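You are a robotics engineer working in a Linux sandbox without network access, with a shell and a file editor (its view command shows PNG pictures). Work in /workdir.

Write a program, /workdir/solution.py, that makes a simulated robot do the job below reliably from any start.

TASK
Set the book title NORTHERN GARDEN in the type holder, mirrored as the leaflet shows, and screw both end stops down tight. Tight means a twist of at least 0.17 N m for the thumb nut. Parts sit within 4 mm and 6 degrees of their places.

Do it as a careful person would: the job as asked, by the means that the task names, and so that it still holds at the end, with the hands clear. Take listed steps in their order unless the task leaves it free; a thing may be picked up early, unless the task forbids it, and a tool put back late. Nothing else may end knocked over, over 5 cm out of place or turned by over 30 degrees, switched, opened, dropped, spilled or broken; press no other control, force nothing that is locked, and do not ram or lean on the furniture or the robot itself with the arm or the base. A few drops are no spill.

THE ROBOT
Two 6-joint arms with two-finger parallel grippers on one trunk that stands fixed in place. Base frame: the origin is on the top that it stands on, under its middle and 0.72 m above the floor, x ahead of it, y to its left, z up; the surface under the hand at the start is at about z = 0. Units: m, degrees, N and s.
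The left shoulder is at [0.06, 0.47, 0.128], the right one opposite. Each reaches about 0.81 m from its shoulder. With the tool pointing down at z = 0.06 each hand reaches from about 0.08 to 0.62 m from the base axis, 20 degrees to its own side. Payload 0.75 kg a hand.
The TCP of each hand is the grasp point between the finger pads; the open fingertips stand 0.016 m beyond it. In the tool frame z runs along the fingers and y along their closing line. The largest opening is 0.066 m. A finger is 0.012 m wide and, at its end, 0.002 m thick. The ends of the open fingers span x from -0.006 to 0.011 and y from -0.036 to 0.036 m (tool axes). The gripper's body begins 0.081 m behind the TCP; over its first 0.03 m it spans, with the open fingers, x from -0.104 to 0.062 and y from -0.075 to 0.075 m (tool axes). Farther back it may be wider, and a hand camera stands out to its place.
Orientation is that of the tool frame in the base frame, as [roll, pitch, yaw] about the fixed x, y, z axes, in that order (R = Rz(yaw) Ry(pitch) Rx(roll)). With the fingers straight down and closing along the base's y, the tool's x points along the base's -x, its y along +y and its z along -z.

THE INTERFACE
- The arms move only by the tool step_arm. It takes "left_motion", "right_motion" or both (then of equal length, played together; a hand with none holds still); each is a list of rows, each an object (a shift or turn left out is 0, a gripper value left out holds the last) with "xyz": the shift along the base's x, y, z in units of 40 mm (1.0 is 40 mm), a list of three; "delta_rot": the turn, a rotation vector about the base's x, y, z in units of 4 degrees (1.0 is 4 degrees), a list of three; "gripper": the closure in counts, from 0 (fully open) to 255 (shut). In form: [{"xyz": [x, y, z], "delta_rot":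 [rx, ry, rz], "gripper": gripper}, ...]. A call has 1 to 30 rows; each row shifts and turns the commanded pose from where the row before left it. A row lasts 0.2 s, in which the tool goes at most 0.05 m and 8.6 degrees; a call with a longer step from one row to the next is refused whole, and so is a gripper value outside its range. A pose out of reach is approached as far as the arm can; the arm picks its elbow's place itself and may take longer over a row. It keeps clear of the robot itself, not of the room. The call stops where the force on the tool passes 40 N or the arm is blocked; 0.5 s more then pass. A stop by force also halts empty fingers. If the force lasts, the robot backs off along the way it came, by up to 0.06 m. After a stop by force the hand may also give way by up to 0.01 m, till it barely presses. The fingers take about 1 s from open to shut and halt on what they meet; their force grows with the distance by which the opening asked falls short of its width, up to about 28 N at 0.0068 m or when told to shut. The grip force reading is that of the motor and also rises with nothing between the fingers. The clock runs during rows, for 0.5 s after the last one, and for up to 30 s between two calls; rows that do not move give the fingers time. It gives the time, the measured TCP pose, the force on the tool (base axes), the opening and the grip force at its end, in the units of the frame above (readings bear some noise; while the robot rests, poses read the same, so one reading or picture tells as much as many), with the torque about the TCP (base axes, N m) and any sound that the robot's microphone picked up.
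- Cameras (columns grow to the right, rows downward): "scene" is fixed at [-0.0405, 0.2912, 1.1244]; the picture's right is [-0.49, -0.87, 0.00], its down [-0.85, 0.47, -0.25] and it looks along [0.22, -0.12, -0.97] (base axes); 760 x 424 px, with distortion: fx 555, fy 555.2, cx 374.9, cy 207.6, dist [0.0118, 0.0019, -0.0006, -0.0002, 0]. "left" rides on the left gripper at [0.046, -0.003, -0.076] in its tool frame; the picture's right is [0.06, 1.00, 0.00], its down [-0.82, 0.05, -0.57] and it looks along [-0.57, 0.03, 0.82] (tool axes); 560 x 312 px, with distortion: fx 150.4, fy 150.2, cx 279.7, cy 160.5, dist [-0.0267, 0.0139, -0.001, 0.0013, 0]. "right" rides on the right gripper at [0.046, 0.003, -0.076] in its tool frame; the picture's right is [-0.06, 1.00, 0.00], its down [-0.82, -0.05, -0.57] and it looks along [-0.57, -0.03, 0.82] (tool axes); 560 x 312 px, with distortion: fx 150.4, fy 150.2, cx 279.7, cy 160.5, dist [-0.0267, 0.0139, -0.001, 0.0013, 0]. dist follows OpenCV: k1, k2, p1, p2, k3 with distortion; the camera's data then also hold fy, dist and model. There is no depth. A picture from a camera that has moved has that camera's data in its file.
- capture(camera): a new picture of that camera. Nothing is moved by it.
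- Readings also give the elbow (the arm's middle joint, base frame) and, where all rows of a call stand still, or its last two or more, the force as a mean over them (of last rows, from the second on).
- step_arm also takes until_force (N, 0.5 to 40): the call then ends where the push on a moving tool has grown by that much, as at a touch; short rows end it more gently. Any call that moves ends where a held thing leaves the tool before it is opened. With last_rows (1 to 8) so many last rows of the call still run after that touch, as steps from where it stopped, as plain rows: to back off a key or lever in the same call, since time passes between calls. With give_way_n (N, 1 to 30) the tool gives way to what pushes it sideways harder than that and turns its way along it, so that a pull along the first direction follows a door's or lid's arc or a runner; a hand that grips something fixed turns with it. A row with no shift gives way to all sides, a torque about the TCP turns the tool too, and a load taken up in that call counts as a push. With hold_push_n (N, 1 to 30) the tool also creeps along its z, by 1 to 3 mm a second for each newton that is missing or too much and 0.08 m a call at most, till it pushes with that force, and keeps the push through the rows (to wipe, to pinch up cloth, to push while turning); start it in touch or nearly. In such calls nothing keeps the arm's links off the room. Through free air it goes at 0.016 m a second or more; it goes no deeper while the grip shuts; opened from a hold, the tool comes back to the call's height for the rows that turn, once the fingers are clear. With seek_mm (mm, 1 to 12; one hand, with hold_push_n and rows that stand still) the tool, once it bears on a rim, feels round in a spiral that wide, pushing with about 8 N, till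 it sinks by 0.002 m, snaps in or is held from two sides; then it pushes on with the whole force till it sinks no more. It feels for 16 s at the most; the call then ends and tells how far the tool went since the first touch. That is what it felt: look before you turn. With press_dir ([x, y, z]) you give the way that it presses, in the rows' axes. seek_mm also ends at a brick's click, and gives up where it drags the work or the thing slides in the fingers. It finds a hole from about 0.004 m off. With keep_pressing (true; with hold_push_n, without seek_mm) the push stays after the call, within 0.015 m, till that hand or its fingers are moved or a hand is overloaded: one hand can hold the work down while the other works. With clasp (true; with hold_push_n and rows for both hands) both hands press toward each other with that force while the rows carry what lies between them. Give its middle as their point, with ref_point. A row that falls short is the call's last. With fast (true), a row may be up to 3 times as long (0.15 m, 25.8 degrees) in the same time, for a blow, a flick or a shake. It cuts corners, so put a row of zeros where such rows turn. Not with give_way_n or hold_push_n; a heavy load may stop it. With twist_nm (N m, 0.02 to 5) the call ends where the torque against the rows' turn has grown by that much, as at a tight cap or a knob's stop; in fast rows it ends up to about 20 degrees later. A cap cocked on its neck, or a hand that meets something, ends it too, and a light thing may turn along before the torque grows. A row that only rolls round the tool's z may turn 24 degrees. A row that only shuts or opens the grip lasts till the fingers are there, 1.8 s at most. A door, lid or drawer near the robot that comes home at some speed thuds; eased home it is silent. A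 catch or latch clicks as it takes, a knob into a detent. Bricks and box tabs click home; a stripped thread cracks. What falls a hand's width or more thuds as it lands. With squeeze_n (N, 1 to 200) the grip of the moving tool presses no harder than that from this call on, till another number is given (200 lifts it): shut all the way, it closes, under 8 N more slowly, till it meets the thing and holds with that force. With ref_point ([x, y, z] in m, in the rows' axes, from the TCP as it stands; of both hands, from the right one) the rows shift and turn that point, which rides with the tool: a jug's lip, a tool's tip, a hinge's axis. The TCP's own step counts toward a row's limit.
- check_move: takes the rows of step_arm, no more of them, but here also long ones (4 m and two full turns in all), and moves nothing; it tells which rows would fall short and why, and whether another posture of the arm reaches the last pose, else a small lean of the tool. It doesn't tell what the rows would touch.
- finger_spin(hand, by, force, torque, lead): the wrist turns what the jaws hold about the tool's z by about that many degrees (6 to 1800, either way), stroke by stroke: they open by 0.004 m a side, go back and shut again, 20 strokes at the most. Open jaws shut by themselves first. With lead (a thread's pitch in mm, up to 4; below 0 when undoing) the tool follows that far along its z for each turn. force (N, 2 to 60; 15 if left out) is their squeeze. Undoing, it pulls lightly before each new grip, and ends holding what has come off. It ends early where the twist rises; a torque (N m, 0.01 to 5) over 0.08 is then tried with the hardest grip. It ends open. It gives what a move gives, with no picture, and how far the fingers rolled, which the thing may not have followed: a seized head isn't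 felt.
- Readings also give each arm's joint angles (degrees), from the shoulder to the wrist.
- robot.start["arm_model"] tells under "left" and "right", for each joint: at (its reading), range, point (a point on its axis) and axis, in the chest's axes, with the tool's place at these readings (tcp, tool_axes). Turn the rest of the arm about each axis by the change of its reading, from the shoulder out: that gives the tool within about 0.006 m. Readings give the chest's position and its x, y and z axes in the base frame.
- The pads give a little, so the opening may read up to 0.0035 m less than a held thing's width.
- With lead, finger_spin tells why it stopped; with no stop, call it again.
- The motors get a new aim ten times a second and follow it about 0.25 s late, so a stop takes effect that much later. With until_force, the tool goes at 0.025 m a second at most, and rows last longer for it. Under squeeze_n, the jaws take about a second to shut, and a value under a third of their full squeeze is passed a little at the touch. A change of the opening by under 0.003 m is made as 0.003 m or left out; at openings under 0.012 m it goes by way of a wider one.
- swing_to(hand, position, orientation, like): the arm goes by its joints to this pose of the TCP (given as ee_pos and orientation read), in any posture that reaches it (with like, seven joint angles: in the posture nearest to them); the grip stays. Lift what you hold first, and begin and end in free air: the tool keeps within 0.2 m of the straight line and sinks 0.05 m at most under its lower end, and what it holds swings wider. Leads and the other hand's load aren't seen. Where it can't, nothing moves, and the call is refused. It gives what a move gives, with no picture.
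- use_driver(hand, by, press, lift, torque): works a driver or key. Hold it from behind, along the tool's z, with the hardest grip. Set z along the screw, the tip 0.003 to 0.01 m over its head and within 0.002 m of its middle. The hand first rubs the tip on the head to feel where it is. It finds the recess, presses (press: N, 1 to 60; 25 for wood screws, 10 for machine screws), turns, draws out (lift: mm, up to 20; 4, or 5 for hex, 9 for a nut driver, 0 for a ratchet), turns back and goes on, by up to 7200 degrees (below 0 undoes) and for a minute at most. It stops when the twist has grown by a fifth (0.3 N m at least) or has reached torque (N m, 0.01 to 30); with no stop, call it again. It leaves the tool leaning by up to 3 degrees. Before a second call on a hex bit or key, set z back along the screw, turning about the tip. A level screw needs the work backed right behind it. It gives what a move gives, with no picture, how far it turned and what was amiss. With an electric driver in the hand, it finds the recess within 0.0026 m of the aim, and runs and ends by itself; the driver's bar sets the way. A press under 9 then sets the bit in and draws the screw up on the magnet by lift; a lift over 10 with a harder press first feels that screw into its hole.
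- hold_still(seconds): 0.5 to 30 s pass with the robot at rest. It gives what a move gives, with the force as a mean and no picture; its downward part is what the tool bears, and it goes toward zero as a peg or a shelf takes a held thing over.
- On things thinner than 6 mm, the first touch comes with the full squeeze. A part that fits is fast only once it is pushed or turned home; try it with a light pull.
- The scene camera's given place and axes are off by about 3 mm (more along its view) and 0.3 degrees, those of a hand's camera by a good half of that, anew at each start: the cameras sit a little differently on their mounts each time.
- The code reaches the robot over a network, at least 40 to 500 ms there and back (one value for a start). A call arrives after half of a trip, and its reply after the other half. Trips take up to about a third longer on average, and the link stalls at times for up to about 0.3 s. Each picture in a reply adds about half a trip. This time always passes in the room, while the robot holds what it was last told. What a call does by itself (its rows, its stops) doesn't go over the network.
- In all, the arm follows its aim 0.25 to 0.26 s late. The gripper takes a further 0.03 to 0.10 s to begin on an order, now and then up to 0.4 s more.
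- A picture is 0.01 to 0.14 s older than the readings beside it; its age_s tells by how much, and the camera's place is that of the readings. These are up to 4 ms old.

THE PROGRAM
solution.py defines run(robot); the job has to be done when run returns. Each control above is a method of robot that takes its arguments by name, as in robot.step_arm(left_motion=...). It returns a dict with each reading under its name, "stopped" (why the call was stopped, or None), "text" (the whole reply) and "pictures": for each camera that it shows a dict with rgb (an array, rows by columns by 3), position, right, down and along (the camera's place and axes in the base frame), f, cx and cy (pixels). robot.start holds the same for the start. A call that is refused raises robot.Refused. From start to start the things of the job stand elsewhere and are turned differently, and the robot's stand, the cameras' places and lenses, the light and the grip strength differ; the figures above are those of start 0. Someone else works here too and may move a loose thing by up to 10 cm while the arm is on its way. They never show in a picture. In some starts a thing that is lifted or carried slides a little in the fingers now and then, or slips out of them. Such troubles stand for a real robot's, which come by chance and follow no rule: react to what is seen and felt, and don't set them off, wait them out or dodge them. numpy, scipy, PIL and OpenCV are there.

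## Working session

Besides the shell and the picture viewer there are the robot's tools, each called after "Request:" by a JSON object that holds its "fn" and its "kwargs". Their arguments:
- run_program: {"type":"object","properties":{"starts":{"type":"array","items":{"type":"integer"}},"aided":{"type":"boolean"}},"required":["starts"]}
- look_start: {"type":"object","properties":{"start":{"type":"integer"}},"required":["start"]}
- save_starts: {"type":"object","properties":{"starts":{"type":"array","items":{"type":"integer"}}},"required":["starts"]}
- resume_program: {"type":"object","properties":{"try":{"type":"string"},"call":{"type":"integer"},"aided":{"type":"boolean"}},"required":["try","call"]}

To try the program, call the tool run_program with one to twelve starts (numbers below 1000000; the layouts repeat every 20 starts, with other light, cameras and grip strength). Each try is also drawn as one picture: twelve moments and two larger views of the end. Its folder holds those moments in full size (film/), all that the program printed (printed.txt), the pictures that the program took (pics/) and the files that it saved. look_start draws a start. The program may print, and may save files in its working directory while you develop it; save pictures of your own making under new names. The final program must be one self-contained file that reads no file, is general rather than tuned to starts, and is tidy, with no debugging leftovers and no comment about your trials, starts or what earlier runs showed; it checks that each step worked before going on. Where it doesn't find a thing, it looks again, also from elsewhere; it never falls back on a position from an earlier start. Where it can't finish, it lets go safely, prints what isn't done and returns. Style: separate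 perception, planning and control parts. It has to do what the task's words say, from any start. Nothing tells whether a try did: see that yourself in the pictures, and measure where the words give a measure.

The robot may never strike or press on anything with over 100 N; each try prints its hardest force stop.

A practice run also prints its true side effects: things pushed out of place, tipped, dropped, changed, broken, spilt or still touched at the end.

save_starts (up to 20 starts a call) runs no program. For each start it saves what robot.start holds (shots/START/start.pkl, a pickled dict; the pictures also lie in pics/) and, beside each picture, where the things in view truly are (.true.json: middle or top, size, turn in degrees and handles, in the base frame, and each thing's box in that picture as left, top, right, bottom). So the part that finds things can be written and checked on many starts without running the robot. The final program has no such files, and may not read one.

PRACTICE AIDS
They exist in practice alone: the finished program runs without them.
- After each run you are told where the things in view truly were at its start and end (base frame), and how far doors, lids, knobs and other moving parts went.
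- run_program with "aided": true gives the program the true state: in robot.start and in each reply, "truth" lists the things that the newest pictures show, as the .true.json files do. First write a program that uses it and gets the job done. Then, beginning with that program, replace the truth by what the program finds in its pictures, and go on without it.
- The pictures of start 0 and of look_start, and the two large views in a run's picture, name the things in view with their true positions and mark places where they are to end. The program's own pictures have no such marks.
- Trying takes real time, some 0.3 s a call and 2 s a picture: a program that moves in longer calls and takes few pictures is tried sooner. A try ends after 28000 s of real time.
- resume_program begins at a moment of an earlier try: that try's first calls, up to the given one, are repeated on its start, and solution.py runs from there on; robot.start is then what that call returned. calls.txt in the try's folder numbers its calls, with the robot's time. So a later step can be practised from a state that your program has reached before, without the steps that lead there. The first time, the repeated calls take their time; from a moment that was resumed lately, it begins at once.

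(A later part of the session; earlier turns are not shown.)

```bash
cd /workdir; cat src/e_world.py src/f_plan.py
```

```text
class Thing:
    """A part with its pose in its parent: the room (None), the holder or a hand."""

    def __init__(self, shape):
        self.shape, self.name = shape, shape.name
        self.parent, self.anchor, self.slot = None, np.eye(4), None
        self.seen, self.missed, self.sharpest = 1, 0, np.inf


class Hand:
    """What is known of one arm: its readings, and where its errors sit in the filter."""

    # Joint offsets, sag of shoulder and elbow, the foot's place, a drift, the camera's mount.
    ERRORS = np.r_[[2.0 * DEG] * 6, [1.0 * DEG] * 2, [3.0] * 3, [0.5] * 3, [0.15 * DEG] * 3, [2.0] * 3, [0.2 * DEG] * 3]
    DRIFT, MOUNT = slice(11, 17), slice(17, 23)

    def __init__(self, start, side, first):
        self.side, self.chain = side, Chain(start, side)
        self.slot = slice(first, first + len(self.ERRORS))
        self.mount = inverse(read_pose(start, side)) @ View.given_pose(start["pictures"][side])
        self.fingers = [Thing(finger_shape(sign)) for sign in (1, -1)]
        self.last_look, self.knows_holder = None, False
        self.note(start)

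    def note(self, reply):
        self.read = read_pose(reply, self.side)
        joints = np.radians(reply[self.side + "_joint angles"])[Chain.USED]
        exact = self.chain.solve(self.read, joints)
        self.joints = joints if exact is None else exact
        self.opening = 1000 * reply[self.side + "_grip_width"]
        self.force = np.array(reply[self.side + "_ft_force"])
        self.torque = np.array(reply[self.side + "_ft_torque"])


class World:
    """A Kalman filter over the arms' errors and the poses of all things seen so far."""

    VAGUE = 6.0    # a thing whose place is less certain than this could be taken for another

    def __init__(self, start):
        self.hands = {side: Hand(start, side, k * len(Hand.ERRORS)) for k, side in enumerate(SIDES)}
        self.state = np.zeros(2 * len(Hand.ERRORS))
        self.spread = np.diag(np.r_[Hand.ERRORS, Hand.ERRORS] ** 2)
        self.things, self.holder, self.reader = [], None, GlyphReader()
        self.ground = []    # places at which parts were seen standing

    # ------------------------------------------------------------------ poses

    def tool(self, hand, joints):
        """Where the tool truly is at these read joints, and its motion for each joint."""
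        errors = self.state[hand.slot]
        joints = joints + errors[:6]
        joints[1:3] += errors[6:8] * self.levers(hand, joints)
        pose, motions = hand.chain.forward(joints)
        shift = frame(*errors[8:11])
        return shift @ pose @ step(errors[Hand.DRIFT]), adjoint(shift) @ motions

    @staticmethod
    def levers(hand, joints):
        pose, motions = hand.chain.forward(joints)
        return (adjoint(frame(*-pose[:3, 3])) @ motions)[2, 1:3] / 400 + [1.0, 0.7]

    def located(self, item):
        """The pose of a hand or thing, and its motion about the origin for each state entry."""
        slopes = np.zeros((6, len(self.state)))
        if item is None:
            return np.eye(4), slopes
        if isinstance(item, Hand):
            pose, motions = self.tool(item, item.joints)
            slopes[:, item.slot][:, :17] = np.c_[motions, motions[:, 1:3] * self.levers(item, item.joints),
                                                 np.eye(6)[:, :3], adjoint(pose)]
            return pose, slopes
        pose, slopes = self.located(item.parent)
        return self.attached(pose @ item.anchor, slopes, item.slot)

    def attached(self, pose, slopes, slot):
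        if slot is not None:
            slopes = slopes.copy()
            slopes[:, slot] += adjoint(pose)
            pose = pose @ step(self.state[slot])
        return pose, slopes

    def camera(self, hand):
        pose, slopes = self.located(hand)
        first = hand.slot.start
        return self.attached(pose @ hand.mount, slopes, slice(first + Hand.MOUNT.start, first + Hand.MOUNT.stop))

    def pose(self, item, within=None):
        return inverse(self.located(within)[0]) @ self.located(item)[0]

    def relative(self, camera, thing):
        """A thing's pose in the camera's frame, and its motion in its own axes."""
        pose, slopes = self.located(thing)
        return inverse(camera[0]) @ pose, adjoint(inverse(pose)) @ (slopes - camera[1])

    def doubt(self, camera, thing):
        """How uncertain a thing's place is, as seen from the camera."""
        slopes = self.relative(camera, thing)[1][:2]
        return np.sqrt(np.linalg.eigvalsh(slopes @ self.spread @ slopes.T)[-1])

    def room(self, points, without=None):
        """The distance from each point to the nearest thing that is not in a hand."""
        room = np.full(np.shape(points)[:-1], np.inf)
        for thing in self.things:
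            if thing is not without and not isinstance(thing.parent, Hand):
                own = apply(inverse(self.pose(thing)), points)
                for low, high in thing.shape.boxes:
                    room = np.minimum(room, np.linalg.norm(own - np.clip(own, low, high), axis=-1))
        return room

    # ------------------------------------------------------------------ bookkeeping

    def put(self, thing, parent, anchor, spread):
        """Enters a thing, or says anew where it is in its parent."""
        if thing.slot is None:
            thing.slot = slice(len(self.state), len(self.state) + 6)
            self.state, self.spread = np.pad(self.state, (0, 6)), np.pad(self.spread, (0, 6))
        if thing not in self.things:
            self.things.append(thing)
        thing.parent, thing.anchor, thing.missed = parent, anchor, 0
        self.state[thing.slot] = self.spread[thing.slot, :] = self.spread[:, thing.slot] = 0
        self.spread[thing.slot, thing.slot] = spread
        return thing

    def turn(self, thing, angle):
        """Counts a symmetric part as turned by an angle under which it looks the same."""
        change = adjoint(frame(yaw=-angle))
        thing.anchor = thing.anchor @ frame(yaw=angle)
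        self.state[thing.slot] = change @ self.state[thing.slot]
        self.spread[thing.slot, :] = change @ self.spread[thing.slot, :]
        self.spread[:, thing.slot] = self.spread[:, thing.slot] @ change.T

    def loosen(self, thing, spread):
        self.spread[thing.slot, thing.slot] += spread

    def forget(self, thing):
        keep = np.r_[:thing.slot.start, thing.slot.stop:len(self.state)]
        self.state, self.spread = self.state[keep], self.spread[np.ix_(keep, keep)]
        self.things.remove(thing)
        for other in self.things:
            if other.slot.start > thing.slot.start:
                other.slot = slice(other.slot.start - 6, other.slot.stop - 6)
        thing.slot = None

    def loose(self, name=None):
        """The parts that stand on the tray."""
        return [t for t in self.things if t.parent is None and t is not self.holder and name in (None, t.name)]

    def held(self, hand):
        return next((t for t in self.things if t.parent is hand), None)

    def age(self, hand):
        """The arm's drift is renewed with the way it has come since it last looked."""
        if hand.last_look is not None:
            way = difference(hand.read, hand.last_look)
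            kept = np.exp(-(np.linalg.norm(way[:3]) + 100 * np.linalg.norm(way[3:]) + 3) / 150)
            entries = np.arange(hand.slot.start, hand.slot.stop)[Hand.DRIFT]
            self.state[entries] *= kept
            self.spread[entries, :] *= kept
            self.spread[:, entries] *= kept
            self.spread[entries, entries] += (1 - kept ** 2) * Hand.ERRORS[Hand.DRIFT] ** 2
        hand.last_look = hand.read

    # ------------------------------------------------------------------ looking

    def observe(self, hand, picture, discover=False):
        """Takes in a picture; gives the sightings of all things that were in view."""
        exact = hand.chain.solve(View.given_pose(picture) @ inverse(hand.mount), hand.joints)
        if exact is not None:
            hand.joints, hand.read = exact, hand.chain.forward(exact)[0]
        self.age(hand)
        view = self.view = View(picture)
        for finger, sign in zip(hand.fingers, (1, -1)):
            finger.parent, finger.anchor = hand, frame(y=sign * hand.opening / 2)
            view.block(apply(self.relative(self.camera(hand), finger)[0], finger.shape.hull))
        for thing in self.things:
            if thing.parent is None:
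                self.loosen(thing, spreads(0.03, 0.03, 0, 0, 0, 0.02))
        if not hand.knows_holder or self.holder.missed:
            self.spot_holder(hand, view)
        sightings = self.match(hand, view, self.things + ([] if self.held(hand) else hand.fingers))
        self.update(hand, {t: s for t, s in sightings.items() if self.good(s)})
        again = self.match(hand, view, [t for t in self.things if not self.good(sightings.get(t))], wide=True)
        self.update(hand, {t: s for t, s in again.items() if self.good(s)})
        sightings.update(again)
        for thing, sighting in sightings.items():
            if self.good(sighting):
                thing.seen, thing.missed = thing.seen + 1, 0
            elif sighting.plain and sighting.quality < 0.75 * self.least(thing):
                thing.missed += 1
        for thing in self.loose():
            if thing.missed >= min(thing.seen, 2):
                self.forget(thing)
                discover = True
            elif thing.name in LETTERS and self.good(sightings.get(thing)):
                self.read_again(hand, thing, sightings[thing])
        if discover:
            sightings.update(self.discover(hand, view))
        return sightings

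    @staticmethod
    def least(thing):
        return {"holder": 0.42, "stop": 0.42}.get(thing.name, 0.53)

    def good(self, sighting):
        return sighting is not None and sighting.quality > self.least(sighting.shape)

    def match(self, hand, view, things, wide=False):
        camera = self.camera(hand)
        places = {t: self.relative(camera, t) for t in self.things + hand.fingers}
        sightings = {}
        for thing in things:
            relative, slopes = places[thing]
            if self.doubt(camera, thing) > self.VAGUE:
                continue
            near = [(t.shape, places[t][0]) for t in self.things if t is not thing and
                    (self.holder in (t, thing) or t.parent is hand or np.linalg.norm((places[t][0] - relative)[:3, 3]) < 75)]
            sighting = Sighting(view, thing.shape, relative, near)
            if not sighting.usable or (thing is not self.holder and sighting.share < 0.3):
                continue
            spread = slopes @ self.spread @ slopes.T + spreads(0.25, 0.25, 0.1, 0.1, 0.1, 0.2)
            if wide:
                spread += self.upset(thing)
            sighting.search(spread)
            sighting = Sighting(view, thing.shape, sighting.relative, [
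                (shape, sighting.relative @ inverse(relative) @ pose) for shape, pose in near if not wide] or near)
            if sighting.usable:
                sightings[thing] = sighting.refine(2 * spread)
        return sightings

    def upset(self, thing):
        """How far a thing may have shifted unnoticed."""
        if isinstance(thing.parent, Hand):
            return spreads(0.3, 2, 2, 6, 0.5, 0.5)
        if thing.parent is not None:
            return spreads(0.3, 1.5, 0, 0, 0, 1)
        return spreads(4, 4, 0, 0, 0, 2) if thing is self.holder else spreads(2.5, 2.5, 0, 0, 0, 5)

    def update(self, hand, sightings):
        """An iterated Kalman step; a thing that disagrees with the rest is taken to have shifted."""
        prior, doubted = self.state.copy(), set()
        while sightings:
            self.state = prior.copy()
            for _ in range(3):
                camera = self.camera(hand)
                stiffness, pull, strain = np.zeros_like(self.spread), np.zeros_like(prior), {}
                for thing, sighting in sightings.items():
                    relative, slopes = self.relative(camera, thing)
                    own_stiffness, own_pull, cost = sighting.equations(relative)
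                    stiffness += slopes.T @ own_stiffness @ slopes
                    pull += slopes.T @ own_pull
                    if thing.slot is not None and thing not in doubted:
                        own = self.spread[thing.slot, thing.slot] + spreads(*[0.15] * 6)
                        change = (self.state - prior)[thing.slot]
                        strain[thing] = cost - sighting.cost + change @ np.linalg.solve(own, change)
                posterior = np.linalg.solve(np.eye(len(prior)) + self.spread @ stiffness, self.spread)
                self.state = prior + posterior @ (pull + stiffness @ (self.state - prior))
            worst = max(strain, key=strain.get, default=None)
            if worst is None or strain[worst] < 60:
                self.spread = (posterior + posterior.T) / 2
                return
            doubted.add(worst)
            self.loosen(worst, self.upset(worst))

    def read_again(self, hand, thing, sighting):
        """Checks a letter's name whenever it is seen better than before."""
        if sighting.share > 0.9 and sighting.grain < 0.85 * thing.sharpest:
            thing.sharpest = sighting.grain
            place = apply(self.pose(thing), (0, 0, LETTER_HEIGHT))
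            name, pose, score, _ = self.reader.read(sighting.view, self.camera(hand)[0], place)
            turn = wrap(heading(pose) - heading(self.pose(thing)), np.pi if name in "HNO" else 2 * np.pi)
            if score > 0.8 and (name != thing.name or abs(turn) > 30 * DEG):
                thing.shape, thing.name = LETTERS[name], name
                self.put(thing, None, pose, spreads(1.5, 1.5, 0, 0, 0, 5))

    def spot_holder(self, hand, view):
        """Looks for the holder anywhere in the picture, by way of its dots."""
        finder = Finder(view, self.camera(hand)[0], self.reader)
        best = max((s for s in finder.holders() if s.quality > 0.5 and s.share > 0.25), key=lambda s: s.quality, default=None)
        if best is not None:
            if self.holder is None or self.holder.missed:
                self.holder = self.enter(self.holder or Thing(SHAPES["holder"]), finder.camera @ best.relative)
            self.update(hand, {self.holder: best})
            hand.knows_holder = True

    def discover(self, hand, view):
        """Enters the parts in the picture that are not known yet."""
        camera = self.camera(hand)[0]
        finder, found = Finder(view, camera, self.reader), {}
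        doubts = {thing: self.doubt(self.camera(hand), thing) for thing in self.loose()}
        known = np.zeros_like(view.blocked)
        for thing in self.things:
            corners = apply(inverse(camera) @ self.pose(thing), thing.shape.corners)
            if corners[:, 2].max() > 25:
                cv2.fillConvexPoly(known, cv2.convexHull(np.clip(view.project(corners), -3000, 3000).astype(np.int32)), 1)
        for sighting in sorted(finder.parts(known), key=lambda s: -s.quality):
            shape, pose = sighting.shape, camera @ sighting.relative
            twin = any(thing.name == shape.name and np.linalg.norm((self.pose(thing) - pose)[:2, 3]) < 3 * doubt
                       for thing, doubt in doubts.items())
            if not twin and self.room(apply(pose, shape.boxes.mean(axis=1))).min() > 5:
                found[self.enter(Thing(shape), pose)] = sighting
                self.ground.append(pose[:2, 3])
        self.update(hand, found)
        return found

    def enter(self, thing, pose):
        return self.put(thing, None, frame(*pose[:2, 3], TRAY, heading(pose)), spreads(30, 30, 0, 0, 0, 15))


# ============================================================================ planning

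ROWS = {1: "NORTHERN", -1: SPACER + "GARDEN"[::-1] + SPACER}   # far and near row, each from its closed end
TRAVEL = 112.0        # height of the TCP at which a held part clears everything
GRIP_DEPTH = 8.5
STROKE = 100.0        # degrees; the fingers stay clear of the stop's upright
TWIST = 0.28          # N m as read, which holds some friction of the wrist
ROW_NAMES = {1: "far", -1: "near"}
SYMMETRIC = "HNO" + SPACER


def viewpoints(side, sweep):
    """Poses from which a hand's camera covers its half of the table; each sweep has other ones."""
    sign = 1 if side == "left" else -1
    x, y, z = ((0, 0, 120), (-25, 60, 100), (20, -45, 105))[sweep % 3]
    grid = [(240, 70), (300, 40), (360, 50), (360, 280), (300, 280), (240, 280), (180, 280), (180, 110)]
    return [pointing_down(x + along, sign * (y + across), z) for along, across in grid]


def parking(side):
    return pointing_down(250, 330 if side == "left" else -330, 200)


def slots():
    """Row, place in the row, name and distance from the closed end of each sort, in order."""
    for row, names in ROWS.items():
        ends = np.cumsum([SHAPES[name].width for name in names])
        for index, name in enumerate(names):
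            yield row, index, name, ends[index] - SHAPES[name].width / 2


def seat(row, distance):
    """The pose in the holder of a sort whose middle is that far from the row's closed end."""
    return frame(row * ROW_OFFSET, row * (distance - ROW_END), ROW_FLOOR)


def stud(row, height):
    """A pose on a row's stud, turned as its end stop must be."""
    return frame(row * ROW_OFFSET, row * STUD_OFFSET, height, 0 if row > 0 else np.pi)


def grasp(shape, yaw, row):
    """The tool's pose on a part that is meant for a row."""
    if shape.name == "nut":
        return pointing_down(0, 0, NUT_HEIGHT - 8 + FINGER_TIP, yaw)
    along, tips = (-14.0, 2.0) if shape.name == "stop" else (2.0 * row, shape.height - GRIP_DEPTH)
    return pointing_down(0, along, tips + FINGER_TIP, yaw) @ frame(-PAD_MIDDLE)


def widest_opening(world, thing, tool, grip):
    """How far the jaws can open at a grasp without meeting another thing; 0 if there is no room."""
    return next((grip + extra for extra in (16, 11, 6) if world.room(apply(tool, finger_bulk(grip + extra)), thing).min() > 2), 0)


def free_places(world, thing):
    """Places on the tray, among the parts that were seen there, with plenty of room for a part."""
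    hull = cv2.convexHull(np.array(world.ground, np.float32))
    left, top, width, height = cv2.boundingRect(hull)
    places = np.array([(x, y, TRAY + 4) for x in range(left, left + width, 10) for y in range(top, top + height, 10)
                       if cv2.pointPolygonTest(hull, (x, y), False) >= 0])
    radius = np.linalg.norm(np.ptp(thing.shape.corners, axis=0)[:2]) / 2
    return places[world.room(places, thing) > radius + 14, :2]


def tipped(about_x, about_y):
    return step([0, 0, 0, about_x * DEG, about_y * DEG, 0])
```

```bash
cd /workdir; cat src/g_arm.py
```

```text
# ============================================================================ control


class Trouble(Exception):
    """A step did not work out."""


class Arm:
    """Moves one hand to true poses, allowing for the sag and the friction of its joints."""

    SLACK = np.radians([0.17, 1.0, 0.47, 0.13, 0.17, 0.17])
    SCATTER = np.radians([0.04, 0.15, 0.08, 0.08, 0.08, 0.05])
    WRIST, TRUNK = 200.0, 171.0    # the wrist's distance behind the TCP, and the least from the base axis

    def __init__(self, robot, world, side):
        self.robot, self.world, self.side = robot, world, side
        self.hand = world.hands[side]
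        self.chain, self.stopped = self.hand.chain, None
        self.command = self.chain.solve(pointing_down(*self.hand.read[:3, 3] + [0, 0, 8]), self.hand.joints)

    @property
    def pose(self):
        return self.world.tool(self.hand, self.hand.joints)[0]

    def solve(self, goal, near=None):
        """Joint readings at which the tool is truly at the goal, or None if it can't get there."""
        joints = self.chain.solve(goal, self.chain.guess(goal) if near is None else near, lambda q: self.world.tool(self.hand, q))
        margin = np.radians([2, 3, 8, 2, 2, 2])
        if joints is None or (joints < self.chain.range[:, 0] + margin).any() or (joints > self.chain.range[:, 1] - margin).any():
            return None
        wrist = apply(self.chain.forward(joints)[0], (0, 0, -self.WRIST))
        forearm = np.linspace(self.chain.shoulder[:2], wrist[:2], 20)
        return joints if np.linalg.norm(forearm, axis=1).min() > self.TRUNK else None

    def reaches(self, goal):
        """Whether the tool can get to the goal from above."""
        return all(self.solve(raised(goal, height)) is not None for height in (0, max(TRAVEL - goal[2, 3], 0)))

    def balance(self, joints):
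        """The command under which the joints would rest there without friction."""
        pose, motions = self.chain.forward(joints)
        shoulder, elbow = (adjoint(frame(*-pose[:3, 3])) @ motions)[2, 1:3] / 400
        return joints + np.radians([0, 1.45 * shoulder - 0.5 * elbow, 0.5 * elbow, 0, 0, 0])

    def note(self, reply):
        self.hand.note(reply)
        self.reply, self.stopped = reply, reply["stopped"]
        if self.stopped:
            self.command = self.hand.joints
        elif "out of reach" in reply["text"]:
            self.command, self.stopped = self.balance(self.hand.joints), "out of reach"

    def send(self, commands, opening=None, **options):
        rows, last = [], self.chain.forward(self.command)[0]
        for command in commands:
            pose = self.chain.forward(command)[0]
            change, last = difference(pose, last), pose
            count = int(max(1, np.ceil(np.linalg.norm(change[:3]) / 48), np.ceil(np.linalg.norm(change[3:]) / (8.4 * DEG))))
            rows += [{"xyz": (change[:3] / count / 40).tolist(), "delta_rot": (change[3:] / count / 4 / DEG).tolist()}
                     for _ in range(count)]
        if opening is not None:
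            rows[0]["gripper"] = self.counts(opening)
        self.command = commands[-1]
        for first in range(0, len(rows), 30):
            self.note(self.robot.step_arm(**{self.side + "_motion": rows[first:first + 30]}, **options))
            if self.stopped:
                break

    def route(self, poses, speed):
        """Joint readings along straight lines through the poses, a row apart."""
        path, last = [self.hand.joints], self.pose
        for goal in poses:
            start, end = path[-1], self.solve(goal)
            if end is None:
                raise Trouble("a place is out of reach")
            way = goal[:3, 3] - last[:3, 3]
            turn = abs((end - start)[[0, 5]] @ self.chain.axes[[0, 5], 2]) + np.linalg.norm(goal[:3, 2] - last[:3, 2])
            count = int(np.ceil(max(np.linalg.norm(way) / speed, turn / min(7.5 * DEG, speed * DEG), 1)))
            for share in np.arange(1, count) / count:
                joints = start + share * (end - start)
                between = self.world.tool(self.hand, joints)[0]
                between[:3, 3] = last[:3, 3] + share * way
                exact = self.solve(between, joints)
                path.append(joints if exact is None else exact)
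            path.append(end)
            last = goal
        return path

    def follow(self, poses, speed=30.0, free=True, opening=None):
        """Goes through the poses at `speed` mm a row. Where a free move ends tells where the command lies."""
        path = self.route(poses, speed)
        senses = np.clip(np.diff(path, axis=0) / (0.03 * DEG), -1, 1)
        commands = [self.balance(joints) + sense * self.SLACK for joints, sense in zip(path, [senses[0], *senses])]
        self.send(commands + commands[-1:] * 3, opening)
        if free and not self.stopped:
            self.command = self.command - 0.8 * (path[-1] - self.hand.joints)

    def error(self, goal, tolerance):
        """The way to the goal in the tool's axes, in units of the tolerance (mm and degrees)."""
        return difference(inverse(self.pose) @ goal, np.eye(4)) / (np.array(tolerance) * [1, 1, 1, DEG, DEG, DEG])

    def settle(self, goal, tolerance, tries=6):
        """Corrects the pose in free air, with as few joints as will do."""
        scale = np.array(tolerance) * [1, 1, 1, DEG, DEG, DEG]
        for _ in range(tries):
            error = self.error(goal, tolerance)
            if np.abs(error).max() < 1:
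                return True
            start = self.hand.joints
            pose, motions = self.world.tool(self.hand, start)
            slopes = adjoint(inverse(pose)) @ motions / scale[:, None]
            options = []
            for used in itertools.product((1, 0), repeat=6):
                change = np.linalg.lstsq(slopes * used, error, rcond=None)[0] * used
                options.append((np.sum((slopes @ change - error) ** 2) + np.sum((slopes * self.SCATTER * used) ** 2), change))
            change = min(options[:-1], key=lambda option: option[0])[1]
            sense = np.sign(change)
            self.send([self.balance(start + change) + sense * self.SLACK] * 4)
            if self.stopped or self.hand.force[2] > 18:
                return False
            miss = start + change - self.hand.joints
            stuck = (sense != 0) & ((self.hand.joints - start) * sense < 0.25 * np.abs(change))
            self.command = self.command - np.where(stuck, sense * np.maximum(np.abs(miss), 0.3 * self.SLACK), 0.8 * miss)
        return np.abs(self.error(goal, tolerance)).max() < 1

    def travel(self, goal, opening=None):
        """Up, across and down to the goal."""
        here = self.pose
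        way = [raised(pose, TRAVEL - pose[2, 3]) for pose in (here, goal) if pose[2, 3] < TRAVEL - 4]
        self.follow(way + [goal], opening=opening)
        if self.stopped:
            raise Trouble("the arm was stopped on its way: " + self.stopped)

    def grip(self, opening):
        self.send([self.command] * 3, opening)

    def roll(self, angle, rate, opening=None, sink=0.0, **options):
        """Sets the jaws, then turns the wrist clockwise by an angle at `rate` degrees a row."""
        count = int(np.ceil(abs(angle) / rate))
        axis = self.chain.forward(self.command)[0][:3, 2]
        rows = [] if opening is None else [{"gripper": self.counts(opening)}]
        rows += [{"xyz": (axis * sink / count / 40).tolist(), "delta_rot": (axis * angle / count / 4).tolist()}] * count
        turned = self.command + np.radians([0, 0, 0, 0, 0, angle])
        self.command = self.chain.solve(self.chain.forward(turned)[0] @ frame(z=sink), turned)
        self.note(self.robot.step_arm(**{self.side + "_motion": rows}, **options))

    @staticmethod
    def counts(opening):
        return int(np.clip(round(255 * (1 - opening / 66)), 0, 255))

    def look(self, discover=False):
        return self.world.observe(self.hand, self.robot.capture(camera=self.side)["pictures"][self.side], discover)
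```

```bash
cd /workdir; cat src/h_job.py
```

```text
class Delivery:
    """A held part on its way to a place in the holder. Offsets are poses relative to that place."""

    def __init__(self, arm, thing, place):
        self.arm, self.world, self.thing, self.place = arm, arm.world, thing, place

    def tool(self, offset):
        return self.world.pose(self.world.holder) @ self.place @ offset @ self.world.pose(self.arm.hand, self.thing)

    @property
    def offset(self):
        return inverse(self.place) @ self.world.pose(self.thing, self.world.holder)

    def check_grip(self):
        if self.arm.hand.opening < self.thing.shape.grip - 4:
            raise Trouble("a part slipped out of the fingers")

    def look(self):
        self.check_grip()
        seen = self.arm.look()
        trace("  look", *(f"{t.name[:2]}{s.quality:.2f}" for t, s in seen.items() if t in (self.thing, self.world.holder)), difference(self.world.pose(self.thing, self.arm.hand), self.thing.anchor) / [1, 1, 1, DEG, DEG, DEG])
        if not self.world.good(seen.get(self.world.holder)):
            self.world.holder.missed = 1
            raise Trouble("the holder is not where it was")
        if not self.world.good(seen.get(self.thing)):
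            raise Trouble("a part has shifted in the fingers")

    def bring(self, offset, height):
        """Carries the part to a safe height above the offset, and looks."""
        self.arm.travel(self.tool(raised(offset, height)))
        self.look()
        self.arm.settle(self.tool(raised(offset, height - 3)), (2, 2, 6, 1, 1, 1.5))

    def aim(self, offset, tolerance):
        """Takes the part to just above the place, looks, and corrects."""
        self.arm.follow([self.tool(raised(offset, 1.5))], speed=6)
        self.look()
        self.arm.settle(self.tool(offset), tolerance, tries=8)
        self.report("aimed")
        return np.abs(self.arm.error(self.tool(offset), tolerance)).max() < 2

    def push(self, *offsets, speed=2.0):
        """Moves through the offsets as far as the holder allows; gives the height reached."""
        self.arm.follow([self.tool(offset) for offset in offsets], speed, free=False)
        self.check_grip()
        self.world.loosen(self.world.holder, spreads(0.5, 0.5, 0, 0, 0, 0.25))
        self.world.loosen(self.thing, spreads(0.1, 0.3, 0.3, 1, 0.3, 0.3))
        self.report("pushed")
        return self.offset[2, 3]

    def lift(self, height):
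        self.arm.follow([raised(self.arm.pose, height - self.offset[2, 3])], speed=5)

    def release(self, anchor, spread):
        self.arm.follow([raised(self.arm.pose, 0.3)], free=False, opening=self.thing.shape.grip + 10)
        self.world.put(self.thing, self.world.holder, anchor, spread)

    def report(self, tag):
        trace(" ", tag, difference(self.offset, np.eye(4)) / [1, 1, 1, DEG, DEG, DEG], self.arm.hand.force, self.arm.stopped)


class Job:
    """The steps of the job, each checked before the next one."""

    def __init__(self, robot):
        self.world = World(robot.start)
        self.arms = {side: Arm(robot, self.world, side) for side in SIDES}
        self.active, self.placed, self.done, self.sweeps = None, {}, set(), 0

    def use(self, arm):
        """Makes room for an arm."""
        for other in self.arms.values():
            if other is not arm and self.active in (None, other):
                other.travel(parking(other.side))
        self.active = arm
        return arm

    # ------------------------------------------------------------------ finding

    def survey(self, until=lambda: False):
        self.sweeps += 1
        for side in sorted(SIDES, key=lambda side: self.arms[side] is not self.active):
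            arm = self.use(self.arms[side])
            for pose in viewpoints(side, self.sweeps - 1):
                if arm.reaches(pose):
                    self.get_bearings(arm)
                    arm.travel(pose, opening=66)
                    arm.look(discover=True)
                    if until():
                        return

    def get_bearings(self, arm):
        """An arm that has not seen the holder yet first looks at its dots, from up to three places."""
        world, holder = self.world, self.world.holder
        if holder is not None and not arm.hand.knows_holder:
            dots = apply(world.pose(holder), (DOT_X, DOT_Y, 0))
            poses = (pointing_down(dots[0] + x, dots[1] + y * np.sign(arm.chain.shoulder[1] - dots[1]), 130)
                     for y in range(0, 300, 25) for x in (60, 90))
            for pose in itertools.islice((pose for pose in poses if arm.reaches(raised(pose, 60))), 3):
                if not arm.hand.knows_holder:
                    arm.travel(pose, opening=66)
                    arm.look(discover=True)

    def find_holder(self):
        def found():
            return self.world.holder is not None and not self.world.holder.missed

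        if not found():
            self.survey(found)
        if not found():
            raise Trouble("the holder is not to be seen")

    def routes(self, shape, start, goal, holds):
        """The arms and grasps that can take a part from one pose to another, each with its cost."""
        for arm, hold in itertools.product(self.arms.values(), holds):
            tools = [start @ hold, goal @ hold]
            if all(arm.reaches(tool) for tool in tools):
                reach = sum(np.linalg.norm(tool[:2, 3] - arm.chain.shoulder[:2]) for tool in tools)
                yield reach + 100 * abs(arm.solve(tools[1])[5]) + 60 * (arm is not self.active), arm, hold

    def choose(self, name, goal, row):
        """The part, arm and grasp that serve best to bring a part of that name to the goal."""
        world, options = self.world, []
        for thing in world.loose(name):
            turn = wrap(heading(goal) - heading(world.pose(thing)))
            if name == "nut" or (name in SYMMETRIC and abs(turn) > 90 * DEG):
                world.turn(thing, turn if name == "nut" else np.pi)
            holds = [hold for hold in (grasp(thing.shape, yaw, row) for yaw in (90 * DEG, -90 * DEG))
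                     if widest_opening(world, thing, world.pose(thing) @ hold, thing.shape.grip)]
            options += [(cost, thing, arm, hold) for cost, arm, hold in self.routes(thing.shape, world.pose(thing), goal, holds)]
        return min(options, key=lambda option: option[0])[1:] if options else None

    # ------------------------------------------------------------------ taking

    def fetch(self, name, place, row):
        """Gives the delivery of a part of that name, which a hand then holds."""
        world = self.world
        self.find_holder()
        if not world.loose(name):
            self.survey(lambda: world.loose(name))
        if not world.loose(name):
            raise Trouble("the part is not to be found")
        if not self.choose(name, world.pose(world.holder) @ place, row):
            self.relay(name, world.pose(world.holder) @ place, row)
        choice = self.choose(name, world.pose(world.holder) @ place, row)
        if not choice:
            raise Trouble("the part is out of reach")
        thing, arm, hold = choice
        trace("---", name, arm.side, world.pose(thing)[:2, 3])
        self.pick(self.use(arm), thing, hold, thing.shape.grip)
        return Delivery(arm, thing, place)

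    def relay(self, name, goal, row):
        """Moves a part that no arm can take straight to its goal to a better place."""
        world = self.world
        shoulders = np.array([arm.chain.shoulder[:2] for arm in self.arms.values()])
        for thing in sorted(world.loose(name), key=lambda thing: np.linalg.norm((world.pose(thing) - goal)[:2, 3])):
            shape, start = thing.shape, world.pose(thing)
            grips = {yaw: shape.grip if yaw % 180 or name == "nut" else getattr(shape, "width", 0) for yaw in (90, -90, 0, 180)}
            places = free_places(world, thing)
            stretch = np.linalg.norm(places[:, None] - shoulders, axis=2).max(axis=1)
            for place, (yaw, grip) in itertools.product(places[np.argsort(stretch)[:12]], grips.items()):
                hold = grasp(shape, yaw * DEG, row if yaw % 180 else 0)
                stand = frame(*place, TRAY, heading(goal)) @ frame(*-shape.corners.mean(axis=0)[:2])
                options = list(self.routes(shape, start, stand, [hold]))
                if options and grip and widest_opening(world, thing, start @ hold, grip):
                    arm = self.use(min(options, key=lambda option: option[0])[1])
                    trace("--- relay", name, arm.side, start[:2, 3], place)
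                    self.pick(arm, thing, hold, grip)
                    self.put_down(arm, stand)
                    return

    def pick(self, arm, thing, hold, grip):
        world = self.world
        depth = thing.shape.height + FINGER_TIP - hold[2, 3]
        opening = widest_opening(world, thing, world.pose(thing) @ hold, grip)

        def look():
            name = thing.name
            if not world.good(arm.look(discover=True).get(thing)) or thing.name != name:
                if thing.name == name and thing.slot is not None:
                    world.forget(thing)
                raise Trouble("a part is not where it was")

        arm.travel(raised(world.pose(thing) @ hold, depth + 14), opening=opening)
        look()
        if np.abs(arm.error(raised(world.pose(thing) @ hold, depth + 12), (2, 2, 7, 1, 1, 2))).max() > 1:
            arm.settle(raised(world.pose(thing) @ hold, depth + 9), (2, 2, 7, 1, 1, 2))
            look()
        if widest_opening(world, thing, world.pose(thing) @ hold, grip) < opening:
            raise Trouble("another part is in the fingers' way")
        arm.follow([world.pose(thing) @ hold], speed=6)
        arm.settle(world.pose(thing) @ hold, (1.0, 2, 1.2, 1, 1, 2), tries=3)
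        trace("  grasp", arm.error(world.pose(thing) @ hold, [1] * 6))
        arm.grip(0)
        if abs(arm.hand.opening + 1 - grip) > 2:
            trace("width", arm.hand.opening)
            arm.grip(opening)
            world.forget(thing)
            raise Trouble("the fingers did not get the part")
        world.put(thing, arm.hand, world.pose(thing, arm.hand), spreads(1.5, 0.7, 0.7, 1.5, 1, 2))

    def put_down(self, arm, stand=None):
        """Stands the held part on the tray, at the nearest free place unless one is given."""
        world, thing = self.world, self.world.held(arm.hand)
        hold = world.pose(arm.hand, thing)
        if stand is None:
            places = free_places(world, thing)
            stands = (frame(*place, TRAY, heading(world.pose(thing))) @ frame(*-thing.shape.corners.mean(axis=0)[:2])
                      for place in places[np.argsort(np.linalg.norm(places - arm.chain.shoulder[:2], axis=1)
                                                     + 2 * np.linalg.norm(places - arm.pose[:2, 3], axis=1))])
            stand = next((stand for stand in stands if arm.reaches(stand @ hold)), None)
            if stand is None:
                raise Trouble("there is no room to put a part down")
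        arm.travel(raised(stand, 35) @ hold)
        arm.look()
        hold = world.pose(arm.hand, thing)
        arm.follow([raised(stand, 4) @ hold], speed=6)
        arm.follow([raised(stand, -1.5) @ hold], speed=2, free=False)
        pose = world.pose(thing)
        arm.follow([raised(arm.pose, 0.3)], free=False, opening=arm.hand.opening + 12)
        world.put(thing, None, frame(*pose[:2, 3], TRAY, heading(pose)), spreads(2, 2, 0, 0, 0, 4))
        arm.follow([raised(arm.pose, 30)], speed=8)
        arm.look(discover=True)

    def recover(self):
        """After a trouble: frees the hand, and looks at where it is."""
        world, arm = self.world, self.active
        thing = world.held(arm.hand)
        if thing and arm.hand.opening < 8:
            world.forget(thing)
        if world.held(arm.hand):
            arm.follow([raised(arm.pose, max(TRAVEL - arm.pose[2, 3], 0))], speed=8)
            self.put_down(arm)
        else:
            arm.follow([raised(arm.pose, max(TRAVEL - arm.pose[2, 3], 0))], speed=8)
            arm.grip(66)
            arm.look(discover=True)

    # ------------------------------------------------------------------ the steps

    def set_sort(self, row, index, name, distance):
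        """Tips a sort into its row, lets the wall guide it, and slides it against the one before."""
        delivery = self.fetch(name, seat(row, distance), row)
        before = self.placed.get((row, index - 1))

        def at(across, gap, height, tilt=0):
            return frame(across, row * gap, height) @ tipped(0, -tilt)

        def clearance():
            return 3.5 + (row * (self.world.pose(before, self.world.holder)[1, 3] - before.anchor[1, 3]) if before else 0)

        sides = [side for side in (-1, 1) if delivery.arm.reaches(delivery.tool(at(4 * side, 4, 14, 11 * side)))] or [-1]
        delivery.bring(at(2.5 * sides[0], clearance(), 14, 8 * sides[0]), 20)
        for side in (sides * 4)[:4]:
            if not delivery.aim(at(2.5 * side, clearance(), 14, 8 * side), (1.3, 1.2, 2, 1, 1, 0.8)):
                continue
            gap = clearance() - 0.5
            if delivery.push(at(2.5 * side, gap, 5.5, 8 * side), at(-1.7 * side, gap, 4, 6 * side), at(-0.7 * side, gap, 1)) < 6:
                break
            delivery.lift(14)
        else:
            raise Trouble("a sort does not go into its row")
        delivery.look()
        for extra in (0, 1, 2):
            if delivery.push(at(0, -1.5 - extra, 1), at(0, -1.5 - extra, -1.5 - extra)) < 2.2 and row * delivery.offset[1, 3] < 1.2:
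                break
        delivery.release(delivery.place, spreads(0.4, 1.0, 0, 0, 0, 1))
        self.placed[row, index] = delivery.thing
        self.inspect(delivery, 25)

    def inspect(self, delivery, height):
        arm = delivery.arm
        arm.follow([raised(arm.pose, height)], speed=8)
        seen = arm.look()
        delivery.report("left")
        trace("  quality", seen[delivery.thing].quality if delivery.thing in seen else None, self.world.pose(self.world.holder)[:2, 3], heading(self.world.pose(self.world.holder)) / DEG)

    def fit_stop(self, row):
        """Drops a stop over its stud with the nose raised, then levels it against the row."""
        delivery = self.fetch("stop", stud(row, BASE_TOP), row)
        top = STUD_TOP - BASE_TOP

        def at(back, height, tilt=0, yaw=0):
            return frame(0, back, height, yaw * DEG) @ tipped(-tilt, 0)

        delivery.bring(at(0, top + 3, 4), 17)
        for back in (0.3, 0.3, 1, -0.5, 0.5):
            if not delivery.aim(at(back, top + 3, 4), (0.6, 0.5, 1.5, 1, 1, 0.5)):
                continue
            if delivery.push(at(back, top - 4, 4)) < top - 2.2 or delivery.push(at(1, top - 6, 4)) < top - 3:
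                break
            delivery.lift(top + 3)
        else:
            raise Trouble("a stop does not go over its stud")
        delivery.look()
        for yaw in (0, 2, -2, 0):
            if delivery.push(at(1, min(delivery.offset[2, 3], top - 8), 3, yaw), at(1, 3, 1, -yaw)) < 6.5:
                break
        else:
            raise Trouble("a stop's nose does not go into the row")
        delivery.look()
        for extra in (0, 1.5):
            if delivery.push(at(0, 1), at(0, -1.5 - extra)) < 2:
                break
        delivery.release(delivery.place, spreads(0.6, 0.6, 0.3, 0, 0, 1.5))
        self.placed[row, "stop"] = delivery.thing
        self.inspect(delivery, 35)

    def start_nut(self, row):
        """Sets a nut on the thread of its stud and gives it its first turn."""
        delivery = self.fetch("nut", frame(*stud(row, THREAD_TOP)[:3, 3]), row)
        top = STUD_TOP - THREAD_TOP
        delivery.bring(frame(z=top + 2), 20)
        for x, y in ((0, 0), (0, 0), (0, 0.6), (0, -0.6), (0.6, 0), (-0.6, 0), (0, 0)):
            if not delivery.aim(frame(x, y, top + 2), (0.4, 0.4, 1.0, 1, 1, 4)):
                continue
            delivery.push(frame(x, y, top - 2.5), speed=1)
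            if delivery.push(frame(x, y, max(delivery.offset[2, 3] - 4.5, -1.5)), speed=1) < 2:
                break
            delivery.lift(top + 2)
        else:
            raise Trouble("a nut does not go onto its stud")
        delivery.arm.roll(STROKE / 2, 8, twist_nm=0.15)
        delivery.release(delivery.place, spreads(0.3, 0.3, 2, 0, 0, 0))
        self.placed[row, "nut"] = delivery.thing

    def tighten(self, row):
        """Runs a nut down stroke by stroke, then turns it on until the twist is enough."""
        world, arm, nut = self.world, self.active, self.placed[row, "nut"]
        across = min((90 * DEG, -90 * DEG), key=lambda yaw: abs(wrap(heading(world.pose(arm.hand, world.holder) @ DOWN) - yaw)))
        seated = BASE_TOP + STOP_PLATE
        for stroke in range(60):
            turn = wrap(heading(world.pose(arm.hand, world.holder) @ DOWN) - across) / DEG - STROKE / 2
            arm.roll(turn, 22, opening=nut.shape.grip + 7)
            if stroke % 3 == 0:
                world.loosen(nut, spreads(0, 0, 0.8, 0, 0, 0))
                world.loosen(world.holder, spreads(1, 1, 0, 0, 0, 0.6))
                seen = arm.look()
                trace("  nut", world.pose(nut, world.holder)[:3, 3], seen[nut].quality if nut in seen else None, seen[world.holder].quality if world.holder in seen else None, world.pose(world.holder)[:2, 3])
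                height = world.pose(nut, world.holder)[2, 3]
            goal = world.pose(world.holder) @ frame(*stud(row, max(height, seated))[:3, 3]) @ grasp(nut.shape, across + STROKE / 2 * DEG, row)
            arm.settle(goal, (1, 1, 1.3, 1, 1, 6), tries=4)
            arm.roll(STROKE, 8, opening=0, sink=0.5, twist_nm=0.15)
            trace("   ", stroke, arm.error(goal, [1] * 6)[:5], arm.hand.force, arm.hand.torque[2], arm.hand.opening, arm.stopped and arm.stopped[30:70])
            height -= PITCH * STROKE / 360
            if arm.stopped and self.snug(arm) and height < seated + 1.5:
                arm.grip(nut.shape.grip + 7)
                arm.follow([raised(arm.pose, 35)], speed=8)
                return
        raise Trouble("a nut does not get tight")

    @staticmethod
    def snug(arm):
        """Turns on in small steps; tells whether the twist got to its mark."""
        for _ in range(12):
            arm.roll(3, 3)
            twist = [arm.hand.torque[2]]
            if twist[0] > TWIST - 0.05:
                for _ in range(2):
                    arm.send([arm.command])
                    twist.append(arm.hand.torque[2])
            trace("    twist", *twist)
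            if np.mean(twist) > TWIST:
                return True
        return False

    def steps(self):
        for row, index, name, distance in slots():
            yield f"sort {index + 1} of the {ROW_NAMES[row]} row", self.set_sort, (row, index, name, distance)
        for row in ROWS:
            yield f"the {ROW_NAMES[row]} row's end stop", self.fit_stop, (row,)
        for row in ROWS:
            yield f"setting on the {ROW_NAMES[row]} row's nut", self.start_nut, (row,)
            yield f"tightening the {ROW_NAMES[row]} row's nut", self.tighten, (row,)

    def run(self):
        if self.world.holder is None:
            self.survey()
        for title, action, arguments in self.steps():
            for attempt in range(4):
                if title not in self.done:
                    checkpoint(self)
                    try:
                        if attempt:
                            self.recover()
                        action(*arguments)
                        self.done.add(title)
                    except Trouble as trouble:
                        trace("TROUBLE", title, trouble)
                        print("TROUBLE", title, trouble)
            if title not in self.done:
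                print("Not done:", title)
                self.recover()
                break
        for arm in self.arms.values():
            arm.travel(parking(arm.side))


def run(robot):
    Job(robot).run()
```

```bash
cd /workdir; cat mk.py wrap.py dv.py ed.py; cat ov.py; ls; ls tries 2>/dev/null | tail -20; cat /tmp/fall.py
```

```text
# mk.py [stop=N] [resume=RUN:CALL] [main=file]
import sys,pickle,base64
from dv import source
o=dict(a.split('=') for a in sys.argv[1:]); res=None
if 'resume' in o:
    run,n=o['resume'].split(':'); ck=dict(pickle.load(open(f'/workdir/runs/{run}/log.pkl','rb'))['ck']); res=(int(n),base64.b64encode(ck[int(n)]).decode())
s=source()+f"\n_STOP={o.get('stop')}\n_RESUME={res!r}\n"+open('/workdir/wrap.py').read()+(open(o['main']).read() if 'main' in o else '')
compile(s,'s','exec'); open('/workdir/solution.py','w').write(s)

# ---- development wrapper
import pickle as _pk, base64 as _b64, zlib as _zl, time as _tm, traceback as _tb
np.set_printoptions(precision=1, suppress=True, linewidth=200)
_LOG = []; _N = [0]; _CK = []; _TR = []
def trace(*a):
    s = ' '.join(f'{x:.2f}' if isinstance(x, float) else str(x) for x in a if x is not None)
    _TR.append(f'[{_N[0]}] ' + s)
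class _P(_pk.Pickler):
    def persistent_id(s, o):
        if isinstance(o, Shape): return ('shape', o.name, float(o.points[0, 1]))
        if isinstance(o, (GlyphReader, View, _Rec, Sighting)): return (type(o).__name__,)
    def reducer_override(s, o): return NotImplemented
def _dump(o):
    import io; f = io.BytesIO(); _walk = _flat(o); _pk.dump(_walk, f); return _zl.compress(f.getvalue(), 1)
def _flat(o, memo=None):
    memo = {} if memo is None else memo
    if isinstance(o, Shape): return ('#shape', o.name, float(o.points[0, 1]))
    if isinstance(o, (GlyphReader, View, _Rec, Sighting)): return ('#' + type(o).__name__,)
    if type(o).__name__ in ('Job', 'Arm', 'World', 'Hand', 'Thing', 'Chain'):
        if id(o) in memo: return ('#ref', memo[id(o)])
        k = memo[id(o)] = len(memo); return ('#obj', k, type(o).__name__, {a: _flat(v, memo) for a, v in vars(o).items() if a != 'reply'})
    if isinstance(o, dict): return ('#dict', [(_flat(k, memo), _flat(v, memo)) for k, v in o.items()])
    if isinstance(o, (list, tuple, set)): return ('#' + type(o).__name__, [_flat(v, memo) for v in o])
    return o
_RD = []
def _unflat(o, robot, memo):
    if not isinstance(o, tuple): return o
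    u = lambda v: _unflat(v, robot, memo)
    if o[0] == '#shape': return finger_shape(int(np.sign(o[2]))) if o[1] == 'finger' else SHAPES[o[1]]
    if o[0] == '#GlyphReader':
        if not _RD: _RD.append(GlyphReader())
        return _RD[0]
    if o[0] == '#_Rec': return robot
    if o[0] == '#ref': return memo[o[1]]
    if o[0] == '#obj':
        x = memo[o[1]] = object.__new__(globals()[o[2]])
        for a, v in o[3].items(): setattr(x, a, u(v))
        return x
    if o[0] == '#dict': return {u(k): u(v) for k, v in o[1]}
    if o[0] in ('#list', '#tuple', '#set'): return {'#list': list, '#tuple': tuple, '#set': set}[o[0]](u(v) for v in o[1])
def _load(b, robot=None): return _unflat(_pk.loads(_zl.decompress(b)), robot, {})
def checkpoint(job):
    _CK.append((_N[0], _dump(job))); trace('checkpoint', _LOG[-1]['r'].get('time') if _LOG else 0)
    if _STOP is not None and len(_CK) > _STOP: raise SystemExit
class _Rec:
    def __init__(s, robot): s._r = robot; s.start = robot.start; s.Refused = robot.Refused
    def __getattr__(s, name):
        f = getattr(s._r, name)
        def call(**kw):
            r = f(**kw); _N[0] += 1; q = dict(r)
            q['pictures'] = {c: {k: v for k, v in p.items() if k != 'rgb'} for c, p in r.get('pictures', {}).items()}
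            _LOG.append(dict(n=_N[0], name=name, kw=kw, r=q)); return r
        return call
_observe = World.observe
def _obs(s, hand, picture, *a, **k):
    if _LOG: _LOG[-1]['world'] = _dump(s); _LOG[-1]['args'] = (a, k)
    return _observe(s, hand, picture, *a, **k)
World.observe = _obs
_run = run
def run(robot):
    rec = _Rec(robot)
    try:
        if _RESUME:
            _N[0] = _RESUME[0]; job = _load(_b64.b64decode(_RESUME[1]), rec)
        else: job = Job(rec)
        (_main(job, rec) if '_main' in globals() else job.run())
    except SystemExit: pass
    except Exception: trace(_tb.format_exc()); print(_tb.format_exc()[-600:])
    finally:
        _pk.dump(dict(log=_LOG, ck=_CK, start={k: v for k, v in robot.start.items() if k != 'pictures'}), open('log.pkl', 'wb')); open('trace.txt', 'w').write('\n'.join(_TR) + '\n')
import sys,glob,time,types,pickle
import numpy as np, cv2
from tl import load,save,up,grid,caps
np.set_printoptions(precision=2,suppress=True,linewidth=190)
def source(last='z'): return ''.join(open(f).read() for f in sorted(glob.glob('/workdir/src/?_*.py')) if f.split('/')[-1][0]<=last)
def module(last='z'):
    open('/tmp/sol_dev.py','w').write(source(last)); m=types.ModuleType('sol'); sys.modules['sol']=m; exec(compile(source(last),'/tmp/sol_dev.py','exec'),m.__dict__); return m
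def draw(S,W,hand,sight,k=2.5,rows=190):
    im=up((255*(W.view.rgb/255.)**.7).astype('u1'),k); cam=W.camera(hand)
    for t,s in sight.items():
        if t.slot is None and t.name!='finger': rel=s.relative
        else: rel=W.relative(cam,t)[0]
        px=W.view.project(S.apply(rel,s.points))
        for u,f in zip(px,getattr(s,'fits',np.zeros(len(px)))): cv2.circle(im,tuple(int(round(v*4)) for v in (u+.5)*k-.5),3,(0,255,255) if f>.5 else (255,0,0),-1,cv2.LINE_AA,2)
        if len(px): cv2.putText(im,f'{t.name[:2]}{s.quality:.2f}',tuple(int(v) for v in px.max(0)*k),0,.4,(255,255,0) if W.good(s) else (255,0,255))
    return im[:int(rows*k)]
def show(S,W):
    print('; '.join(f"{t.name}({p[0,3]:.1f},{p[1,3]:.1f},{np.degrees(S.heading(p)):.1f})x{t.seen}" for t in sorted(W.things,key=lambda t:t.name) for p in [W.pose(t)]))
def devmod():
    m=types.ModuleType('sol'); sys.modules['sol']=m; s=source()+"\n_STOP=None\n_RESUME=None\n"+open('/workdir/wrap.py').read(); open('/tmp/sol_dev.py','w').write(s)
    exec(compile(s,'/tmp/sol_dev.py','exec'),m.__dict__); np.set_printoptions(precision=2); return m
def runlog(run): return pickle.load(open(glob.glob(f'/workdir/runs/{run}/log.pkl')[0],'rb'))
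def shot(S,run,n,L=None):
    e=[e for e in (L or runlog(run))['log'] if e['n']==n][0]; side=e['kw']['camera']; p=dict(e['r']['pictures'][side])
    later=sum(x['name']=='capture' and x['n']>=n for x in (L or runlog(run))['log'])
    f=sorted(glob.glob(f'/workdir/runs/{run}/pics/*.png'),key=lambda f:int(f.split('/')[-1].split('_')[0]))[-later]; assert side in f
    p['rgb']=cv2.imread(f)[...,::-1].copy()
    W=S._load(e['world']) if 'world' in e else None
    return W,side,p,e
def sub(f,a,b):
    f='/workdir/src/'+f; s=open(f).read(); assert s.count(a)==1,(f,a,s.count(a)); open(f,'w').write(s.replace(a,b))
def between(f,a,b,new):
    f='/workdir/src/'+f; s=open(f).read(); assert s.count(a)==1,(a,s.count(a)); i=s.index(a); j=s.index(b,i+len(a)) if b else len(s); open(f,'w').write(s[:i]+new+s[j:])
# ov.py RUN n n ... [k=2.5] [raw=1] [crop=x0,x1,y0,y1] [cols=2]
from dv import *
S=devmod(); o=dict(a.split('=') for a in sys.argv[2:] if '=' in a); k=float(o.get('k',2.5)); ims=[]; run=sys.argv[1]; L=runlog(run)
x0,x1,y0,y1=map(int,o.get('crop','130,430,0,190').split(','))
for a in sys.argv[2:]:
    if '=' in a: continue
    if ':' in a: run,a=a.split(':'); L=runlog(run)
    W,side,p,e=shot(S,run,int(a),L)
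    if 'raw' in o or W is None: im=up((255*(p['rgb']/255.)**.7).astype('u1'),k)
    else:
        hand=W.hands[side]; s=W.observe(hand,p,*e['args'][0],**e['args'][1]); im=draw(S,W,hand,s,k,312)
        print(a,' '.join(f"{t.name[:2]}{'' if W.good(x) else '!'}{int(x.quality*100)}" for t,x in s.items()))
    im=np.ascontiguousarray(im[int(y0*k):int(y1*k),int(x0*k):int(x1*k)]); cv2.putText(im,a,(5,20),0,.7,(255,0,0),2); ims.append(im)
save('a',grid(ims,int(o.get('cols',2))))
ba0.py
cal1.pkl
cal1.py
cal2.py
cal3.pkl
cal3.py
cal4.py
calib.py
calib2.py
calib3.py
devlib.py
dv.py
ed.py
fing.py
geo.py
gly0.py
glyboot.py
kin.py
m1.py
m2.py
mk.py
mont.py
ov.py
pics
qd.py
runs
shots
solution.py
sp.py
src
src_017
start0
sv.py
tl.py
tp.py
tq.py
v
wrap.py
import sys; sys.path.insert(0,'/workdir')
from dv import *
S=devmod(); S.World.observe=S._observe; ims=[]
for s,n0,q in((22,228,(257,220)),(24,42,(244,-296)),(29,210,(281,251)),(30,42,(207,-318))):
    run=f'018_start{s}'; L=runlog(run); c=[]
    for e in L['log']:
        if 'world' in e and e['n']>n0:
            p=e['r']['pictures'][e['kw']['camera']]; d=np.array(p['position'])*1000-(*q,20)
            if np.hypot(*d[:2])<d[2]*.9: c.append(e['n'])
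    k=0
    for n in c:
        W,side,p,e=shot(S,run,n,L); hand=W.hands[side]; W.observe(hand,p); off=W.pose(W.holder)[:2,3]-(220,15)
        u=W.view.project(S.apply(S.inverse(W.camera(hand)[0]),[(*(q+off),18)]))[0].astype(int)
        if not W.view.clear(u) or k>=8: continue
        im=up(cv2.copyMakeBorder((255*(p['rgb']/255.)**.7).astype('u1'),35,35,35,35,0)[u[1]:u[1]+70,u[0]:u[0]+70],3); cv2.putText(im,f'{s}:{n}',(2,14),0,.5,(255,255,255)); ims.append(im); k+=1
    ims+=[0*im]*(8-k)
save('a',grid(ims,8))
```

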